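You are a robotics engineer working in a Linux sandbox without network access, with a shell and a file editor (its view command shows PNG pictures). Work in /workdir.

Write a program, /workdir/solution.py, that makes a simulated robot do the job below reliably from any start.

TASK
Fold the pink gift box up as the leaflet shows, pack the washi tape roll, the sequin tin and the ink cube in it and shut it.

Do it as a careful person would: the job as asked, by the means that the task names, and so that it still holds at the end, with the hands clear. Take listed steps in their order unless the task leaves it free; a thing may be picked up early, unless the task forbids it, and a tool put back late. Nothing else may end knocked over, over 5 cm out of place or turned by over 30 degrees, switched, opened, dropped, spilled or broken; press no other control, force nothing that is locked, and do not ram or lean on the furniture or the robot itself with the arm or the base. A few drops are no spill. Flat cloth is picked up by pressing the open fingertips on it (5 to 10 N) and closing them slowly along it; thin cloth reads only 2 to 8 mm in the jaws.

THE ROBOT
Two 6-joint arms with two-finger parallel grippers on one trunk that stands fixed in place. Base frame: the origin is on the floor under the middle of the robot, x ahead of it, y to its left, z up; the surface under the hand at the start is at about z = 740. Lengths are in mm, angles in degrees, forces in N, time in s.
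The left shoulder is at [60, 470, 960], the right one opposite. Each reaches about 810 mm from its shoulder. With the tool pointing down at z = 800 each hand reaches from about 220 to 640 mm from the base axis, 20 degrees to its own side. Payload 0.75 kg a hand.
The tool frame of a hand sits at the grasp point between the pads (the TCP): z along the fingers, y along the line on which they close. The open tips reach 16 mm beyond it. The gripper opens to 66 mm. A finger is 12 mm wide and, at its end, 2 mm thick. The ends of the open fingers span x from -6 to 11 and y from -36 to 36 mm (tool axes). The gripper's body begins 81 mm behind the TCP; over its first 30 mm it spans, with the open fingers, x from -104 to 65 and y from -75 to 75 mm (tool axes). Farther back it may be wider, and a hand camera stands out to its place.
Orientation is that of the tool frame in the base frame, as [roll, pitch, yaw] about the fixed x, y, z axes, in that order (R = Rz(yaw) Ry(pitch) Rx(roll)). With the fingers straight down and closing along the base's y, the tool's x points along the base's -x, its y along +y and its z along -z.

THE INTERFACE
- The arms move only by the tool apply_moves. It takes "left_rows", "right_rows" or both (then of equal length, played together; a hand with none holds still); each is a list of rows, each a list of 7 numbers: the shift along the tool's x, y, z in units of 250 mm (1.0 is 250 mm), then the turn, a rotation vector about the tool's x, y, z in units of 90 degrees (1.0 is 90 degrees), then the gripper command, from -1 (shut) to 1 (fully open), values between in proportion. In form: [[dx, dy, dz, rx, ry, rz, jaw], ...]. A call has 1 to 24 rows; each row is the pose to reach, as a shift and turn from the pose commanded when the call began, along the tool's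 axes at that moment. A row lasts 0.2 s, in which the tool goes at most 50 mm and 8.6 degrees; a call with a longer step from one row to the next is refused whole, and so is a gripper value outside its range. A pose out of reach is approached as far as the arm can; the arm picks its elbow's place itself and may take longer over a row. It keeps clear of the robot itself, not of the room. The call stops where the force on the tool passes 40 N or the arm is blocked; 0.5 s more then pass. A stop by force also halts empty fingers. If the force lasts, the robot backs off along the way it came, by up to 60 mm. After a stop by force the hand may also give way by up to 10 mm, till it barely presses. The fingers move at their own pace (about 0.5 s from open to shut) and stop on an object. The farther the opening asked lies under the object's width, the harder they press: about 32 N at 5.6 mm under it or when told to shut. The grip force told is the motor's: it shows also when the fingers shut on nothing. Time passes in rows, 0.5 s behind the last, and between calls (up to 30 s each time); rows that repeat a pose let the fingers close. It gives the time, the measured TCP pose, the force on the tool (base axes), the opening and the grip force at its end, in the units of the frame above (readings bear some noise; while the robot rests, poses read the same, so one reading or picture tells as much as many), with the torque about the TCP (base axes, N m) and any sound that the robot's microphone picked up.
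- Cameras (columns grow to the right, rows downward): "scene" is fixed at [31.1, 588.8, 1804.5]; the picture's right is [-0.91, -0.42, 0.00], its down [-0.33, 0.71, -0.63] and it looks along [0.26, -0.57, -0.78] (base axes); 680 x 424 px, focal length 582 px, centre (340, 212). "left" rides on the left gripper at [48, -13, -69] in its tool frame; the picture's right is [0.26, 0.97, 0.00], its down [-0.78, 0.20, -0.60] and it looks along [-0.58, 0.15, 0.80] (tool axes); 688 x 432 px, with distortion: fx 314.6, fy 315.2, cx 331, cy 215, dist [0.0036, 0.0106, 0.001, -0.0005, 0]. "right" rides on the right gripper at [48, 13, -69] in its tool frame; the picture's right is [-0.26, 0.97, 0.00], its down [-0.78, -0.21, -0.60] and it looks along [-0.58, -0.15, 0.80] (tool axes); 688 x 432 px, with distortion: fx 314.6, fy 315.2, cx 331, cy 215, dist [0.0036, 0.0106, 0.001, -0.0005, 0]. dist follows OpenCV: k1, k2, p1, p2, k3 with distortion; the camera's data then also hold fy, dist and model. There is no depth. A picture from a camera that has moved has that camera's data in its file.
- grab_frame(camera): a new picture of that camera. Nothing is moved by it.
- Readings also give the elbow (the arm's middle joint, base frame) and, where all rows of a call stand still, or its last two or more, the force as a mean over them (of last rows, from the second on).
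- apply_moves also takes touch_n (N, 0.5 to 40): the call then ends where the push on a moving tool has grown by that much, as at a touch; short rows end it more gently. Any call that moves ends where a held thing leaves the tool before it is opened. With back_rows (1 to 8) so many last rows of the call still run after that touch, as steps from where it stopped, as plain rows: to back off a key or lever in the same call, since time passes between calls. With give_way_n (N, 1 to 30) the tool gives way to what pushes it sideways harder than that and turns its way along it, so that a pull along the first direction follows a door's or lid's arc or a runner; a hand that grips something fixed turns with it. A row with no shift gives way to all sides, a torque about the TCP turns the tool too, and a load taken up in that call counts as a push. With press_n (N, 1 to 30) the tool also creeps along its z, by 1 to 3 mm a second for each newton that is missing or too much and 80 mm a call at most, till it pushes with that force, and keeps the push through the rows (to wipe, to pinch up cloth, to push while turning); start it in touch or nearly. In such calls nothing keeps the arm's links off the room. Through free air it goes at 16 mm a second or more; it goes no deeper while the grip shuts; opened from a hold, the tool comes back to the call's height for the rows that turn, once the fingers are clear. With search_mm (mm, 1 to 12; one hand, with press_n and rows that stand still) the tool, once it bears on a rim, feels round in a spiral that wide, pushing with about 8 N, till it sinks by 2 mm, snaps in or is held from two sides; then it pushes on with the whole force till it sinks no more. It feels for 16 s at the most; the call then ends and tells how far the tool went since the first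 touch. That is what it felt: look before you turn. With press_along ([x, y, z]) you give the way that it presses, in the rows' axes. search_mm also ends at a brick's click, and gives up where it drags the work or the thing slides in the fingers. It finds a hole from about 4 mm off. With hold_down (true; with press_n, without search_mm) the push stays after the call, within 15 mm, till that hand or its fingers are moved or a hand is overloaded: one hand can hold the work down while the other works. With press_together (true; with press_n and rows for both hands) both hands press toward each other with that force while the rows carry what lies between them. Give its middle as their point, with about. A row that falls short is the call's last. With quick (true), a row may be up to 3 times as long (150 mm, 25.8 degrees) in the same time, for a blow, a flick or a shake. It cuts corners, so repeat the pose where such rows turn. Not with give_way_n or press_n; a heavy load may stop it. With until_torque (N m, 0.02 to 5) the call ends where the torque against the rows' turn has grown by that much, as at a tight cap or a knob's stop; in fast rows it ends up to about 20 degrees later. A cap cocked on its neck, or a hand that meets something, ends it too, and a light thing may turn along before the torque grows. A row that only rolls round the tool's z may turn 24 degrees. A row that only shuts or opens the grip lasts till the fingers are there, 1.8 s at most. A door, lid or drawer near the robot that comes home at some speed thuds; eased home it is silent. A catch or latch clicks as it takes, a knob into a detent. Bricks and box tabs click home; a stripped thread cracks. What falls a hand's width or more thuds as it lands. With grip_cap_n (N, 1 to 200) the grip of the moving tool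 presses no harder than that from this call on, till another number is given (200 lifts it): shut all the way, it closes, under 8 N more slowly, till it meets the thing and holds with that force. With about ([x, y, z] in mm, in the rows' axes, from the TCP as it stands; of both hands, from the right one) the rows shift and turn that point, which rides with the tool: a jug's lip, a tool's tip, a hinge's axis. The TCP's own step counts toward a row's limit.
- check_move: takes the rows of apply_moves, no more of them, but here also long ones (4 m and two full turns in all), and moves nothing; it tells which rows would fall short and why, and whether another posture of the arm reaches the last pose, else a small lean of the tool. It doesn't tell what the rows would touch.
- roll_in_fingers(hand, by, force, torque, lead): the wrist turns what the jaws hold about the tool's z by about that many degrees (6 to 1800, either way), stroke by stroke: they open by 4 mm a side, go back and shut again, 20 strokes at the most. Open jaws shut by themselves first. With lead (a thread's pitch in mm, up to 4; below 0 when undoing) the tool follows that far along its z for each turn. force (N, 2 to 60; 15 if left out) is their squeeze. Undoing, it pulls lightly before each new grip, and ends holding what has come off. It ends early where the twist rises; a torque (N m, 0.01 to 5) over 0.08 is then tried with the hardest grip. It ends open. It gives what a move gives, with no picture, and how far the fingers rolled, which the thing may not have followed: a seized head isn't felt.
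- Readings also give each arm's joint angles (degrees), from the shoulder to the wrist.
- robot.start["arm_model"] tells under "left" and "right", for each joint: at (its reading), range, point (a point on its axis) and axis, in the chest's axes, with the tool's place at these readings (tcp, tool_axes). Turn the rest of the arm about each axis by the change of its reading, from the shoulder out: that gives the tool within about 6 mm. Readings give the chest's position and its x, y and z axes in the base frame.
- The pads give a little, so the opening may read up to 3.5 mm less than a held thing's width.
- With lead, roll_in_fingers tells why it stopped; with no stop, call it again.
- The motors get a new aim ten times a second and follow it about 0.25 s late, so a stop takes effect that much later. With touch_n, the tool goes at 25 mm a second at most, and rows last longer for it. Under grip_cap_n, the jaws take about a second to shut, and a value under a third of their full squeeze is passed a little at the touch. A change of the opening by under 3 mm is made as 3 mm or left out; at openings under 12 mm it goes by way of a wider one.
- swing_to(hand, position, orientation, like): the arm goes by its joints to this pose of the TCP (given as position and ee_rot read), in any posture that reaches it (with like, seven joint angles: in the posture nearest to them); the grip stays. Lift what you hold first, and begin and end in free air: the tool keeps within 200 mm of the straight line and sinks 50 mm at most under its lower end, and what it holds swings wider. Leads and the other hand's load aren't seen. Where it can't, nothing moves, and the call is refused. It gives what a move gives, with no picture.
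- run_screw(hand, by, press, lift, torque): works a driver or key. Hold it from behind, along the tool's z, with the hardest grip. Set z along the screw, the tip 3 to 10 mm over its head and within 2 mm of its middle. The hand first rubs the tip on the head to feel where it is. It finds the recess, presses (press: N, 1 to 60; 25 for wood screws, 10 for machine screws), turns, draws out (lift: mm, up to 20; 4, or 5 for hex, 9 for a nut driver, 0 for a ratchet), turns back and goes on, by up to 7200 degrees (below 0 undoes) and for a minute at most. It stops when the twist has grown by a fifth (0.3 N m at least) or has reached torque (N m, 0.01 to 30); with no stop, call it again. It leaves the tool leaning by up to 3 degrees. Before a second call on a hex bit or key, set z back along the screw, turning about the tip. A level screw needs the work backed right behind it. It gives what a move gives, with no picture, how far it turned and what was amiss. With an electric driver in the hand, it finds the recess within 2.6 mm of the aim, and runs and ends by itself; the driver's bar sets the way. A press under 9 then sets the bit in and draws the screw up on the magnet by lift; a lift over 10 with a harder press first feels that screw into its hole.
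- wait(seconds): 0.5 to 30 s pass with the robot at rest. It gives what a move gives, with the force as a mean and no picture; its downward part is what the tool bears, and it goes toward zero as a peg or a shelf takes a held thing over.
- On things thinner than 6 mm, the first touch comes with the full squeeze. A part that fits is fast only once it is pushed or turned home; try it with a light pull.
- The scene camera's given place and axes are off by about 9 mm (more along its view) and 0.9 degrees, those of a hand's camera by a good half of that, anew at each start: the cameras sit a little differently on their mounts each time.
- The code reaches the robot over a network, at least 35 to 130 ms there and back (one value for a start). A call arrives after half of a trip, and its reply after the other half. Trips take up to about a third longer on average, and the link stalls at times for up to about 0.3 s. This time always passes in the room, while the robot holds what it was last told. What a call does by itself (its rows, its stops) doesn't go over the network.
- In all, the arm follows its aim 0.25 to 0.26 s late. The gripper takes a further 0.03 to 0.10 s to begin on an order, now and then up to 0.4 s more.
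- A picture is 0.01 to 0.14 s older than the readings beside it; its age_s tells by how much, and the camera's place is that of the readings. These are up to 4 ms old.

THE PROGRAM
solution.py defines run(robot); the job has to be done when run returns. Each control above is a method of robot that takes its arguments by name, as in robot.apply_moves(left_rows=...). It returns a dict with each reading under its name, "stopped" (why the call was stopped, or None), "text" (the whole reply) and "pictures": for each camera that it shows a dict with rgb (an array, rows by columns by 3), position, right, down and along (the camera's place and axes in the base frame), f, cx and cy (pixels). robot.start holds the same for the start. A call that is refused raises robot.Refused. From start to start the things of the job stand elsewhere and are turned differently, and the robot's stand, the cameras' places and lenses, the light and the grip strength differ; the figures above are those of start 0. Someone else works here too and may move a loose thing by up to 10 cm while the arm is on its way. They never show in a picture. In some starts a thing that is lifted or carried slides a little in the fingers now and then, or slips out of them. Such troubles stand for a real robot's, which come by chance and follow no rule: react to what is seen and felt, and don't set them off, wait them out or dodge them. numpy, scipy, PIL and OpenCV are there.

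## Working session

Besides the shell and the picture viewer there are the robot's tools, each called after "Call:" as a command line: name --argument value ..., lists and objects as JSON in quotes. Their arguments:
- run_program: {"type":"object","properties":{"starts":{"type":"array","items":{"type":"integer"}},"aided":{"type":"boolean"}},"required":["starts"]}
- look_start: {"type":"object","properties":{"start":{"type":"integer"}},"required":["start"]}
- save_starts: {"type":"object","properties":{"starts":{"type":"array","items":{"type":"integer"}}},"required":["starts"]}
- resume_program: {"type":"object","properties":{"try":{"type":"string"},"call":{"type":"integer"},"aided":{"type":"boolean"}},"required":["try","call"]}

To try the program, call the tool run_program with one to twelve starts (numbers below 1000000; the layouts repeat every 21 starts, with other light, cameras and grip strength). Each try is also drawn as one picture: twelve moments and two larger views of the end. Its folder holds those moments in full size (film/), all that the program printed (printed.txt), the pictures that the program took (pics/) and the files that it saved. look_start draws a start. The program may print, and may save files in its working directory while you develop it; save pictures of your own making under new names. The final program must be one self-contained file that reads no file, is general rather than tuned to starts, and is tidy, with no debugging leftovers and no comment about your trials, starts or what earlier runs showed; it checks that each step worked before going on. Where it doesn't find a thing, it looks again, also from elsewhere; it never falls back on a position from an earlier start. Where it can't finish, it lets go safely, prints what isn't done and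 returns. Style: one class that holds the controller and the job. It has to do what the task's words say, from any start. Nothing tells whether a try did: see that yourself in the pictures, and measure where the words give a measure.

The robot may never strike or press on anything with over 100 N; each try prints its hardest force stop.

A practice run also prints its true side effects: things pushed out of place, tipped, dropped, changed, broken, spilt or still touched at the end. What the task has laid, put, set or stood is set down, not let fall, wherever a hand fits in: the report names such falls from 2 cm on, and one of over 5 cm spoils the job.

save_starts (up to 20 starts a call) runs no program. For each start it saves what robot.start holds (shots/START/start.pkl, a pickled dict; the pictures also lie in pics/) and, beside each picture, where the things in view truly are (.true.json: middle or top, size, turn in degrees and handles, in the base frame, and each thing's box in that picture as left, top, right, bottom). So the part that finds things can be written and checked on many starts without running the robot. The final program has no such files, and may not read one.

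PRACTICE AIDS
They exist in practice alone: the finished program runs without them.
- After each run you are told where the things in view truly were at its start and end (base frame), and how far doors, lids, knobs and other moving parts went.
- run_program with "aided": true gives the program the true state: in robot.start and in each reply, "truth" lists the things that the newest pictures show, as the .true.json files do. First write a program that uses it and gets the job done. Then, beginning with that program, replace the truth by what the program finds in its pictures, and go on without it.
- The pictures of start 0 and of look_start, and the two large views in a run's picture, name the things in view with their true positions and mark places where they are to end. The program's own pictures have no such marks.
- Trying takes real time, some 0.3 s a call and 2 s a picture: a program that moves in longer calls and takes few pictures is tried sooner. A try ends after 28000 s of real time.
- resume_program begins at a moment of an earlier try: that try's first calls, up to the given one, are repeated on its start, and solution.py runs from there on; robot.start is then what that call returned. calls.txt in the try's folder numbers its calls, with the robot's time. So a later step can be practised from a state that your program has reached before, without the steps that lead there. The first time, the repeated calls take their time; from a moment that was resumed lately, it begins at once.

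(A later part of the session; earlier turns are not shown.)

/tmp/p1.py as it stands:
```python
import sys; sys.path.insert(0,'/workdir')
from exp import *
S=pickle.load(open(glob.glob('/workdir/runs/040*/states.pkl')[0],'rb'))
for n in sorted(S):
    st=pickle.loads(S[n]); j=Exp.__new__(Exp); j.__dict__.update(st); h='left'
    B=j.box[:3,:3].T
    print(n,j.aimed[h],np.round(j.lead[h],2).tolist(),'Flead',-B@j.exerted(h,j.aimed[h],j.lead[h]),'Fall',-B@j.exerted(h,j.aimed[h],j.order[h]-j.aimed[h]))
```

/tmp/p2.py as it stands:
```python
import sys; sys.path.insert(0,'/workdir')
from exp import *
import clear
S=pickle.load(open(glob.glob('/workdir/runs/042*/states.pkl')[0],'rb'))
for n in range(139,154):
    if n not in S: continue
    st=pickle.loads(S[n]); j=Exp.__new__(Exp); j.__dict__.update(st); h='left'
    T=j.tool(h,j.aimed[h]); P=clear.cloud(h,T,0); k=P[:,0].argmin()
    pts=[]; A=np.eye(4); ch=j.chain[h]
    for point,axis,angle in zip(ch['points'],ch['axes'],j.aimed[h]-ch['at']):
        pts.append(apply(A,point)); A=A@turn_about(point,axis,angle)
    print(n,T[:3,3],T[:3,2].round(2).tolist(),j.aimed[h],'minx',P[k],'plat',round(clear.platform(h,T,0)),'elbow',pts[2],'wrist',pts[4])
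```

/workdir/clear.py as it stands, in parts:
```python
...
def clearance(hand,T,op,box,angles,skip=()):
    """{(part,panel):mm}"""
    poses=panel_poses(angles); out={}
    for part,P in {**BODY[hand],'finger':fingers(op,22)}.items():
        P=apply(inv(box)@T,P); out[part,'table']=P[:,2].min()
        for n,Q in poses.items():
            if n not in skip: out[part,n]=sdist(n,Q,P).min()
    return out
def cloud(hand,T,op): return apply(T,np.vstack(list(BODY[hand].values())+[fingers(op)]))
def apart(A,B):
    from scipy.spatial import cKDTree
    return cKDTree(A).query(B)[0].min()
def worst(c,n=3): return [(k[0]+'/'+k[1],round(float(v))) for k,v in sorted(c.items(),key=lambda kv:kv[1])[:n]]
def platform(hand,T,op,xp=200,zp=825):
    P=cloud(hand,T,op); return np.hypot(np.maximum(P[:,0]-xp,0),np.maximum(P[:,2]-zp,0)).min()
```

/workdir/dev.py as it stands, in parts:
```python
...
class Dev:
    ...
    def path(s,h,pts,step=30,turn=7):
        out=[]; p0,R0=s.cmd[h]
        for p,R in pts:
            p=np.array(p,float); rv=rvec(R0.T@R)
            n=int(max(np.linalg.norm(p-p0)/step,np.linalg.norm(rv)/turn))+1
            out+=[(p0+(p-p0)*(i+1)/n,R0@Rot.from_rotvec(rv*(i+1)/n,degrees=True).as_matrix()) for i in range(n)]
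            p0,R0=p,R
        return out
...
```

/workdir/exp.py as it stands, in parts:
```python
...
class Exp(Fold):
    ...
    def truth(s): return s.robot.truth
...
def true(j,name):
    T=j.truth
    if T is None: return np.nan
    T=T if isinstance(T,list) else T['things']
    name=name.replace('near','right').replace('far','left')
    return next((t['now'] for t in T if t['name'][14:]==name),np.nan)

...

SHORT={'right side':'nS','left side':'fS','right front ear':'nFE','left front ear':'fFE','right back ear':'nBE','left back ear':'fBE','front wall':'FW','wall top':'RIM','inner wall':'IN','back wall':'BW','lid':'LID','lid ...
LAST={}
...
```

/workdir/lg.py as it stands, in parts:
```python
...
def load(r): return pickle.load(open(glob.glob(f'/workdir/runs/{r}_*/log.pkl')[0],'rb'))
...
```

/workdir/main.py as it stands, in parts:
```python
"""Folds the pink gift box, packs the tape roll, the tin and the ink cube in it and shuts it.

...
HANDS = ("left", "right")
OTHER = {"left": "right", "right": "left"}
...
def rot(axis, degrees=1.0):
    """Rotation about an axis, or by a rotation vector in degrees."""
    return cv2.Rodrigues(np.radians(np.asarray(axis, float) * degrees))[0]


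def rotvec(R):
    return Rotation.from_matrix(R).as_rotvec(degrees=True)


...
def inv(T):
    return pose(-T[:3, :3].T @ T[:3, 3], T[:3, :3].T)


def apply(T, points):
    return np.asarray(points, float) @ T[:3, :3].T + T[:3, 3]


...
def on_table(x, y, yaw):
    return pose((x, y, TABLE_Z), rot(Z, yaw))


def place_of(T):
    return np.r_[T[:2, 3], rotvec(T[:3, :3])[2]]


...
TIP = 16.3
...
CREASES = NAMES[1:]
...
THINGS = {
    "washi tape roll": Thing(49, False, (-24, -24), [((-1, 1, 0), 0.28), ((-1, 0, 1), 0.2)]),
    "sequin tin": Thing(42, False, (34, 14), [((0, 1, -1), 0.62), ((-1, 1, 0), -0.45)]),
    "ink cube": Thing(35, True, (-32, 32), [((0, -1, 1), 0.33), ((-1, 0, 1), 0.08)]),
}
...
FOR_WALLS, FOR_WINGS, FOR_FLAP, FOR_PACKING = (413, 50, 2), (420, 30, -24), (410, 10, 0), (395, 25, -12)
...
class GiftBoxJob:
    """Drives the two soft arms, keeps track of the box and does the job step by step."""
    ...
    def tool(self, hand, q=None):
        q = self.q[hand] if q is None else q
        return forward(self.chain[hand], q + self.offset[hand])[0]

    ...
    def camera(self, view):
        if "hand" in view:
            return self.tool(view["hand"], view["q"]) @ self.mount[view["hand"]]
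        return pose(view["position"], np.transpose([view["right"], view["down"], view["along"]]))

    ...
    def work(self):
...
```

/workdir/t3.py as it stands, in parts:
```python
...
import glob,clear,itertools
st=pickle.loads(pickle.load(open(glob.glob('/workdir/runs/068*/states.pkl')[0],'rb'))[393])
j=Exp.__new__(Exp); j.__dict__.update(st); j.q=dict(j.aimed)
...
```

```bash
            place, inside = self.spot_thing(views[0], name)
            if inside:
                self.packed[name] = apply(inv(self.box), np.r_[place[:2], TABLE_Z])[:2]

    # ------------------------------------------------------------ shutting

    def at_rim(self, y, z):
        return self.box @ finger_at(aim(-90, 45), (0, y, z))

    def pushing_lid(self, back, lid, clear=0.0):
        """The tool pose at which the shut fingers touch the lid's outside."""
        lean = np.interp(back + lid, (60, 120, 180), (55, 48, 40))
        reach = np.interp(back + lid, (60, 120, 150), (115, 95, 78))
        return self.touching("lid", {"back": back, "lid": lid}, self.box[:3, :3] @ aim(85, lean, 90),
                             (0, -116.6 - reach), clear)

    def astride_lid(self, lid, flap):
        """The tool pose with one finger on the lid and one on the outside of its flap."""
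        angles = {"back": 90, "lid": lid, "flap": flap}
        P = self.panel("lid", angles)
        lower = apply(inv(P) @ self.panel("flap", angles), (0, -275.8, 0))
        span = np.array([0, np.sqrt(42 ** 2 - lower[2] ** 2), -lower[2]])
        return P @ finger_at(tool_axes(np.cross(X, span), span, -X), lower + span / 2)

    def pressing_lid(self, lid):
        R = self.box[:3, :3] @ aim(-90, 8, -90)
        return finger_at(R, apply(self.panel("lid", {"back": 90, "lid": lid}), (0, -214, 0)),
                         -30 * np.sign(R[:, 1] @ self.box[:3, 1]))

    def behind_back(self, clear):
        return self.box @ finger_at(aim(90, 45), (0, -77 - clear, 33))

    def shut_lid(self):
        """Swing the lid over, bend its flap in above the rim and press the lid home."""
        back, lid, flap, inward = self.angles["back"], self.angles["lid"], self.angles["flap"], -self.box[:3, 1]
        rim, astride, behind = self.at_rim, self.astride_lid, self.behind_back
        self.swing("left", self.posture("left", rim(65, 110), rim(61, 52)), 0, rim(65, 58))
        self.settle("left", rim(65, 58), 1)
        self.move(speed=40, left=[rim(65, 52), Stop(rim(65, 52), -12 * Z)])
        way = [self.pushing_lid(b, a) for b, a in ((back, lid), (60, 12), (78, 17), (90, 36), (90, 48), (90, 58))
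               if b + a >= back + lid]
        first = self.pushing_lid(back, lid, 22)
        self.swing("right", self.posture("right", shifted(first, 30 * inward + 80 * Z), first, *way), 0,
                   shifted(first, 30 * inward), first)
        for T in way:
            self.move(speed=60, right=[T])
        self.angles.update(back=90, lid=58)
        self.move(speed=60, left=[rim(65, 52), rim(70, 60), rim(110, 90)])
        self.swing("left", self.posture("left", backed(astride(58, flap), 40), astride(78, 105)), 42,
                   backed(astride(58, flap), 10))
        self.settle("left", backed(astride(58, flap), 10), 1.5)
        self.move(speed=50, left=[astride(58, flap), Stop(astride(66, flap), -Z)])
        self.angles.update(lid=66)
        self.move(right=[self.pushing_lid(90, 58, 20)])
        self.swing("right", self.posture("right", shifted(behind(25), 30 * Z), behind(0)), 60, behind(10))
        self.settle("right", behind(10), 1.5)
        self.move(speed=40, right=[behind(0)])
        self.settle("right", behind(0), 1.5)
        self.move(speed=30, rest=2, left=[astride(68, 85), Stop(astride(70, 105), 2 * inward)])
        self.settle("left", astride(70, 105), 1.5)
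        self.move(speed=30, rest=2, left=[Stop(astride(78, 102), 2 * inward - 2 * Z)])
        self.move(speed=50, left=[Stop(self.pressing_lid(78), -2 * Z, 60)])
        self.move(speed=40, rest=3, left=[Stop(self.pressing_lid(90), -5 * Z)], right=[behind(0), behind(4)])
        self.wait(5)
        self.move(speed=60, left=[self.pressing_lid(90), shifted(self.pressing_lid(90), 90 * Z)], right=[behind(50)])
        self.angles.update(back=88, lid=92, flap=86)

    # ------------------------------------------------------------ the order of the work

    def is_at(self, place, distance, turn):
        off = gap(self.box, on_table(*place))
        return off[0] < distance and off[1] < turn

    def wall_steps(self):
        """The unfinished steps up to the locked front wall, as (title, creases it may move, action)."""
        a = self.angles
        if not self.is_at(FOR_WALLS, 16, 6):
            yield "move the blank into reach", (), self.bring
        if not any(a[ear] > 45 for ear in EARS):
            for side in SIDES:
                if a[side] < 19:
                    yield f"lift the {side}", [side], lambda: self.pinch_up(side)
            for side in reversed(SIDES):
                if a[side] < 50:
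                    yield f"stand the {side} up", [side], lambda: self.stand_side(side)
            for side in reversed(SIDES):
                title = f"square the {side}"
                if a[side] < 87 - self.tries[title]:
                    yield (title, [side] + [ear for ear in EARS if PANELS[ear][0] == side],
                           lambda: self.press_side(side, min(160 + 3 * self.tries[title], 166)))
        for ear in EARS:
            title = f"fold the {ear} in"
            if a[ear] < 86 - 2 * self.tries[title] and a["front"] < 10:
                yield title, [ear], lambda: self.fold_ear(ear, min(157 + 3 * self.tries[title], 163))
        if a["front"] < 10 and a["rim"] + a["inner"] < 17:
            yield "lift the inner wall", ["rim"], lambda: self.pinch_up("rim")
        if a["front"] < 80 or a["rim"] + a["inner"] < 150:
            yield "roll the front wall over", FRONT, self.roll_front
        yield "seat the tabs", FRONT, self.press_front_home

    def lid_steps(self):
        """The unfinished steps from the back wall to the shut lid."""
        def at(place, *step):
            if self.handle is None or not self.is_at(place, 10, 4):
                return f"slide the box to {step[0]}", LID, lambda: self.slide_to(place)
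            return step

        a = self.angles
        if a["back"] + a["lid"] < 20:
            yield at((415, 60, 0), "raise the back wall", LID, self.raise_back)
        if a["back"] + a["lid"] < 70:
            for wing in WINGS:
                if a[wing] < 55:
                    yield at(FOR_WINGS, f"fold the {wing} in", [wing],
                             lambda: self.turn_leaf(wing, -205, 15, -Y, (55,), 122))
            for wing in WINGS:
                title = f"square the {wing}"
                if a[wing] < 86 - 2 * self.tries[title]:
                    yield at(FOR_WINGS, title, [wing],
                             lambda: self.overbend_wing(wing, min(158 + 3 * self.tries[title], 164)))
            if a["flap"] < 45:
                yield at(FOR_FLAP, "fold the flap in", [*LID, "flap"],
                         lambda: self.turn_leaf("flap", -10, 14, -X, range(20, 51, 10), 112, 12))
        if a["back"] + a["lid"] < 172:
            if not self.is_at(FOR_PACKING, 18, 7):
                yield "slide the box to pack it", LID, lambda: self.slide_to(FOR_PACKING)
            if self.handle is not None:
                yield "let go of the box", LID, self.let_go_of_front
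            for name in THINGS:
                if name not in self.packed:
                    yield f"pack the {name}", (), lambda: self.pack(name)
            yield "shut the lid", [*LID, "flap"], self.shut_lid

    def next_step(self):
        a = self.angles
        standing = a["front"] > 80 and a["rim"] + a["inner"] > 150
        locked = standing and (self.clicks >= 2 or self.tries["seat the tabs"] >= 2)
        return next(self.lid_steps() if locked else self.wall_steps(), None)

    def take(self, title, creases, action):
        """Do one step, then look at what came of it."""
        try:
            action()
        except Failed as failure:
            print(f"Trying to {title}: {failure}.")
            self.back_off()
        self.tries[title] += 1
        if title.startswith("pack"):
            self.take_stock()
        self.observe(creases)

    def work(self):
        title = "find the box"
        try:
            if self.box is None:
                self.survey()
                self.observe()
            while step := self.next_step():
                title = step[0]
                if self.tries[title] >= 7:
                    raise Failed("it did not work in seven tries")
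                self.take(*step)
            print("The box is folded, packed and shut.")
        except Failed as failure:
            print(f"Not done: {title}, and the steps after it ({failure}).")
            self.back_off()
        for hand in HANDS:
            try:
                self.park(hand)
            except Failed as failure:
                print(f"The {hand} hand could not be parked ({failure}).")


def run(robot):
    GiftBoxJob(robot).work()
E
cat > build.sh <<'E'
#!/bin/bash
cd /workdir && cat p1.py p2.py > main.py && python -c "import main" && awk 'length>120{print FILENAME": "FNR": "length}' main.py
E
chmod +x build.sh && ./build.sh; wc -l main.py; grep -n "heard" runs/059*/printed.txt | head -3; python - <<'E'
import pickle
st=pickle.load(open('/workdir/shots/0/start.pkl','rb')); print(list(st)); print(repr(st.get('text'))[:300])
E
```

```text
main.py: 1267: 121
1649 main.py
2:#301 cap 10 l tip [-5, 69, 3] F [4, -12, 16] op 9.0 9 | IN=97 RIM=83 box(422, 26, 0, 0) heard: click, click
['stopped', 'text', 'clock', 'left_position', 'left_ee_rot', 'left_contact_force', 'left_wrist_torque', 'left_opening', 'left_grip_force', 'left_joint angles', 'left_elbow', 'right_position', 'right_ee_rot', 'right_contact_force', 'right_wrist_torque', 'right_opening', 'right_grip_force', 'right_joint angles', 'right_elbow', 'chest position', 'chest axes', 'pictures', 'arm_model']
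'clock: 0.0\nleft_position: [286.9, -4.2, 943.8]\nleft_ee_rot: [179.1, -0.5, 179.6]\nleft_contact_force: [0.6, 0.8, 0.0]\nleft_wrist_torque: [0.02, 0.0, 0.01]\nleft_opening: 66.1\nleft_grip_force: 0.1\nleft_joint angles: [64.4, 37.5, 0.0, 55.9, 0.1, 87.6, 63.9]\nleft_elbow: [159.0, 263.0, 1162.0]\nr
```

```bash
cd /workdir && cat > dev2.py <<'E'
"""dev wrapper: logs estimates against the truth, saves states for resuming"""
import pickle,time,glob,sys,traceback
import main
from main import *
np.set_printoptions(precision=1,suppress=True,linewidth=200)
TN={n:'pink gift box '+{'front':'front wall','rim':'wall top','inner':'inner wall','back':'back wall','flap':'lid flap'}.get(n,n).replace(' wing',' lid wing').replace('near','right').replace('far','left') for n in CREASES}
def sh(n): return {'front':'FW','rim':'RIM','inner':'IN','back':'BW','lid':'LID','flap':'FLAP'}.get(n) or n[0]+''.join(w[0].upper() for w in n.split()[1:])
class Wrap:
    def __init__(s,r,n=0): s.r=r; s.start=r.start; s.Refused=r.Refused; s.n=n; s.truth={}; s.got(r.start)
    def got(s,o):
        T=o.get('truth')
        if T is not None:
            for t in (T if isinstance(T,list) else T['things']): s.truth[t['name']]=dict(t,n=s.n)
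    def __getattr__(s,k):
        f=getattr(s.r,k)
        def g(**a):
            s.n+=1; o=f(**a); s.got(o); return o
        return g
STATES={}; LOG=[]
class Dev(GiftBoxJob):
    last={}; watch=()
    def true_angles(s,since=0): return {n:s.robot.truth[TN[n]]['now'] for n in CREASES if TN[n] in s.robot.truth and s.robot.truth[TN[n]]['n']>=since}
    def true_place(s):
        t=s.robot.truth.get('pink gift box')
        return None if t is None else np.r_[t['centre'][:2],t['yaw']%360-180]
    def note(s): STATES[s.robot.n]=pickle.dumps({k:v for k,v in s.__dict__.items() if k not in('robot','reply','q')})
    def dump(s): pickle.dump(LOG,open('log.pkl','wb')); pickle.dump(STATES,open('states.pkl','wb'))
    def look(s,h):
        v=GiftBoxJob.look(s,h); v['n']=s.robot.n
        LOG.append(dict(n=s.robot.n,view={k:x for k,x in v.items() if k not in('light','shown','votes','colour','layers','coarse')},cam=s.camera(v),box=s.box,angles=dict(s.angles),truth=dict(s.robot.truth),tools={k:s.tool(k) for k in HANDS}))
        return v
    def fit(s,views,creases=()):
        LOG[-1]['fit']=([v['n'] for v in views],tuple(creases))
        ok=GiftBoxJob.fit(s,views,creases)
        if not ok: print(f'  #{s.robot.n} FIT FAILED',s.true_place(),place_of(s.box))
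        return ok
    def calibrate(s,views):
        t=time.time(); ok=GiftBoxJob.calibrate(s,views); tp=s.true_place()
        s.gauge=np.zeros(3) if tp is None else place_of(s.box)-tp
        print(f'#{s.robot.n} cal',ok,place_of(s.box),'gauge',s.gauge,'offs',*s.offset.values(),f'{time.time()-t:.0f}s'); return ok
    def report(s,tag,creases=(),since=0):
        T=s.true_angles(since); tp=s.true_place(); out=[]
        for n in CREASES:
            t=T.get(n)
            if n in creases or (t is not None and (abs(t-s.angles[n])>4 or abs(t-s.last.get(n,0))>3)):
                out.append(f"{sh(n)}{s.angles[n]:.0f}"+(f"({t:.0f})" if t is not None else ''))
        s.last={**s.last,**T}
        d='' if tp is None else place_of(s.box)-tp-s.gauge
        d='' if tp is None or np.abs(d).max()<2.5 else f'ERR{d}'
        print(f"#{s.robot.n} t{s.reply['clock']:.0f} {tag}:",place_of(s.box).round().astype(int),d,*out)
    def take(s,title,creases,action):
        s.note(); n0=s.robot.n; s.title=title
        try: GiftBoxJob.take(s,title,creases,action)
        finally: s.report(f'{title} (from {n0})',creases,s.robot.n-6)
        if title.startswith('pack'): print('   packed',{k[:4]:v for k,v in s.packed.items()},'true',{n[:4]:apply(inv(s.box),np.array(s.robot.truth[n]['centre'])+np.r_[s.gauge[:2],0]) for n in THINGS if n in s.robot.truth})
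        s.note()
        if title in s.until: raise SystemExit
    until=()
    def back_off(s):
        print(f'  at #{s.robot.n}',traceback.extract_tb(sys.exc_info()[2])[1].name if sys.exc_info()[2] else '',[f'{f.name}:{f.lineno}' for f in traceback.extract_tb(sys.exc_info()[2])[1:4]] if sys.exc_info()[2] else '')
        GiftBoxJob.back_off(s)
    def tell(s,tag,h,cam=None):
        n=s.robot.n; r=s.reply; b=s.box[:3,:3].T
        if cam: s.look(cam)
        T=s.true_angles(n+1); out=[f'{sh(k)}{t:.0f}' for k,t in T.items() if abs(t-s.last.get(k,0))>1.2]; s.last={**s.last,**{k:t for k,t in T.items() if abs(t-s.last.get(k,0))>1.2}}
        print(f'  #{n}',tag,h[0],apply(inv(s.box)@s.tool(h),(3,0,TIP)).round().astype(int).tolist(),'F',(b@r[h+'_contact_force']).round().astype(int).tolist(),'op',r[h+'_opening'],round(r[h+'_grip_force']),*out,*([s.true_place(),s.robot.truth['pink gift box']['tilt']] if cam else []),*[l for l in r['text'].split('\n') if 'heard' in l])
    def move(s,*a,**k):
        try: GiftBoxJob.move(s,*a,**k)
        finally:
            f=sys._getframe(1)
            if f.f_code.co_name in s.watch:
                for h in HANDS:
                    if h in k: s.tell(f'{f.f_code.co_name}:{f.f_lineno}',h,s.watch[f.f_code.co_name] if h==[x for x in HANDS if x in k][-1] else None)
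def start(robot,cls=Dev,run=None,call=None,**attrs):
    if run is None: j=cls(Wrap(robot))
    else:
        j=cls.__new__(cls); j.robot=Wrap(robot,call); j.q={}
        j.__dict__.update(pickle.loads(pickle.load(open(glob.glob(f'/workdir/runs/{run}_*/states.pkl')[0],'rb'))[call]))
        c=j.clicks; j.read(robot.start); j.clicks=c; j.until=(); j.watch=()
    j.__dict__.update(attrs); t=time.time()
    try: j.work()
    except SystemExit: pass
    finally: j.dump(); print(f'real {time.time()-t:.0f}s cpu {time.process_time():.0f}s')
E
cat > dry2.py <<'E'
"""kinematic dry run of main.py: python dry2.py start [seed] [first title]"""
import sys,pickle,json,glob,inspect as I
sys.path.insert(0,'/workdir')
import main,clear; from main import *
np.set_printoptions(precision=1,suppress=True,linewidth=200)
S=int(sys.argv[1]); seed=int(sys.argv[2]) if len(sys.argv)>2 else 0; rng=np.random.default_rng(seed)
st=pickle.load(open(f'/workdir/shots/{S}/start.pkl','rb'))
TR={t['name']:t for f in glob.glob(f'/workdir/shots/{S}/pics/*.true.json') for t in (lambda T:T if isinstance(T,list) else T['things'])(json.load(open(f)))}
def where(): return '<'.join([f'{f.function}:{f.lineno}' for f in I.stack()[2:] if f.filename.endswith('main.py') and f.function not in('move','<lambda>','take','work','<dictcomp>','plan')][:2])
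class Fake:
    Refused=RuntimeError
    def __init__(s): s.start=st; s.t=0; s.n=0
    def apply_moves(s,**k):
        s.n+=1
        for h in HANDS:
            if h+'_rows' in k:
                R=np.vstack([np.zeros(7),k[h+'_rows']])
                for a,b in zip(R,R[1:]):
                    d=np.linalg.norm(a[:3]-b[:3])*250; an=np.linalg.norm(rotvec(rot(a[3:6]*90).T@rot(b[3:6]*90)))
                    if d>50 or an>8.6: print('ROW TOO LONG',h,d,an,where())
                n=len(R)-1
        s.t+=.2*n+.5; return dict(stopped=None,text='')
    def wait(s,seconds): s.t+=seconds; return dict(stopped=None,text='')
SEEN=set()
class Dry(GiftBoxJob):
    title=''; creases=()
    def read(s,r):
        if 'pictures' in r: return GiftBoxJob.read(s,r)
        s.reply=r; s.q={h:s.aimed[h].copy() for h in HANDS}
    def opening(s,h):
        if s.jaw[h]>=6: return s.jaw[h]
        fs=[f.function for f in I.stack()[1:6]]
        if h=='left' and (s.handle is not None or 'take_front' in fs or 'seat_tabs' in fs): return 8.7
        if 'pinch_up' in fs: return 45
        if 'overbend_wing' in fs: return 35
        if h=='right' and s.title.startswith('pack') : return THINGS[s.title[9:]].width-2
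        return 0
    def look(s,h): return dict(hand=h,q=s.q[h],opening=66)
    def fit(s,views,creases=()): return True
    def calibrate(s,v): return True
    def crowding(s,*a): return 0
    def spot_thing(s,v,name):
        if name not in TR: return np.array([340,-320,0.]),False
        return np.r_[TR[name]['centre'][:2],TR[name]['yaw']],False
    def take_stock(s):
        GiftBoxJob.take_stock(s); s.packed[s.title[9:]]=np.array(THINGS[s.title[9:]].spot)
    def take(s,title,creases,action):
        s.title,s.creases=title,creases; print('--',title,place_of(s.box).round()) if '-v' in sys.argv else 0
        GiftBoxJob.take(s,title,creases,action)
        if 'roll' in title: s.clicks=2
        if seed and ('slide' in title or s.clicks<2) and 'move' not in title or 'move' in title and seed:
            base=FOR_WALLS if s.clicks<2 else place_of(s.box); k=(11,11,5.5) if s.clicks<2 else (4,4,2)
            s.box=on_table(*(base+rng.choice([-1,1],3)*k))
            if s.handle is not None: s.handle=inv(s.box)@s.tool('left')
    def route(s,h,goal,op):
        way=GiftBoxJob.route(s,h,goal,op); return way
    def plan(s,h,path,speed):
        steps=GiftBoxJob.plan(s,h,path,speed); o=OTHER[h]; W={}; other=clear.cloud(o,s.tool(o,s.aimed[o]),s.jaw[o])
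        w=where(); free=w.startswith('swing')
        for q,_,_,jaw in steps[::2]+steps[-1:]:
            T=s.tool(h,q); P=clear.cloud(h,T,jaw)
            if T[2,3]<950 and not ('slide_to' in w or 'bring' in w or (h=='left' and s.handle is not None) or 'raise_back' in w and not free):
                for k,v in clear.clearance(h,T,jaw,s.box,s.angles,() if free else s.creases).items():
                    if v<((1.5 if free else -1) if k[0]=='finger' else 5): W[k]=min(v,W.get(k,99))
            Q=P[P[:,1]<-245]
            if len(Q) and Q[:,2].min()<772 and not s.title.startswith('pack'): W['items','']=min(Q[:,2].min()-760,W.get(('items',''),99))
            for k,d,lim in ((('body',''),clear.platform(h,T,jaw),10),(('hand','hand'),clear.apart(other,P),20),(('leaflet',''),(0.87*(590+0.57*(P[:,2]-740)-P[:,0])).min(),5)):
                if d<lim: W[k]=min(d,W.get(k,99))
        Q=np.array([x[0] for x in steps])
        if Q[:,2].min()<30: W['elbow','']=Q[:,2].min()
        if Q[:,4].min()<3: W['pitch','']=Q[:,4].min()
        if W and (w,s.title,tuple(W)) not in SEEN: SEEN.add((w,s.title,tuple(W))); print('!',s.title,'|',w,h[0],clear.worst(W,4))
        return steps
    def back_off(s): print('FAILED in',s.title,place_of(s.box),[f'{f.name}:{f.lineno}' for f in __import__('traceback').extract_tb(sys.exc_info()[2])[1:4]]); raise SystemExit
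F=Fake(); j=Dry(F)
t=TR['pink gift box']; main.find_blank=lambda *a:(np.r_[t['centre'][:2],t['yaw']%360-180],1)
j.work(); print('dry ok',round(F.t),'s',F.n,'calls')
E
time python dry2.py 3 0 -v
```

```text
-- lift the near side [416.  35.  -1.]
-- lift the near side [416.  35.  -1.]
-- lift the far side [416.  35.  -1.]
-- lift the far side [416.  35.  -1.]
-- stand the far side up [416.  35.  -1.]
Trying to stand the far side up: the left hand cannot reach [540.  67. 793.].
FAILED in stand the far side up [416.  35.  -1.] ['<lambda>:1559', 'stand_side:1132', 'choose:732']
real	0m6.957s
user	0m6.797s
sys	0m0.158s
```

```bash
cd /workdir && ls && wc -l p1.py p2.py main.py && cat build.sh
```

```text
V.pkl
__pycache__
an1.pkl
an1.py
an2.py
an3.py
an4.py
an5.py
build.sh
clear.py
core.py
dev.py
dev2.py
dry.py
dry2.py
e022.py
exp.py
geo.py
it.py
job.py
job_075.py
job_table_order.py
kin.py
lg.py
main.py
off.py
p1.py
p2.py
pics
reach.py
rect.py
runs
s_ears.py
sheet.py
shots
solution.py
st_cal.pkl
start0
t1.py
t2.py
t3.py
tab.py
tab2.py
tmpl.py
top.py
v
vis.py
vt.py
vt2.py
vt3.py
   619 p1.py
  1030 p2.py
  1649 main.py
  3298 total
#!/bin/bash
cd /workdir && cat p1.py p2.py > main.py && python -c "import main" && awk 'length>120{print FILENAME": "FNR": "length}' main.py
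```

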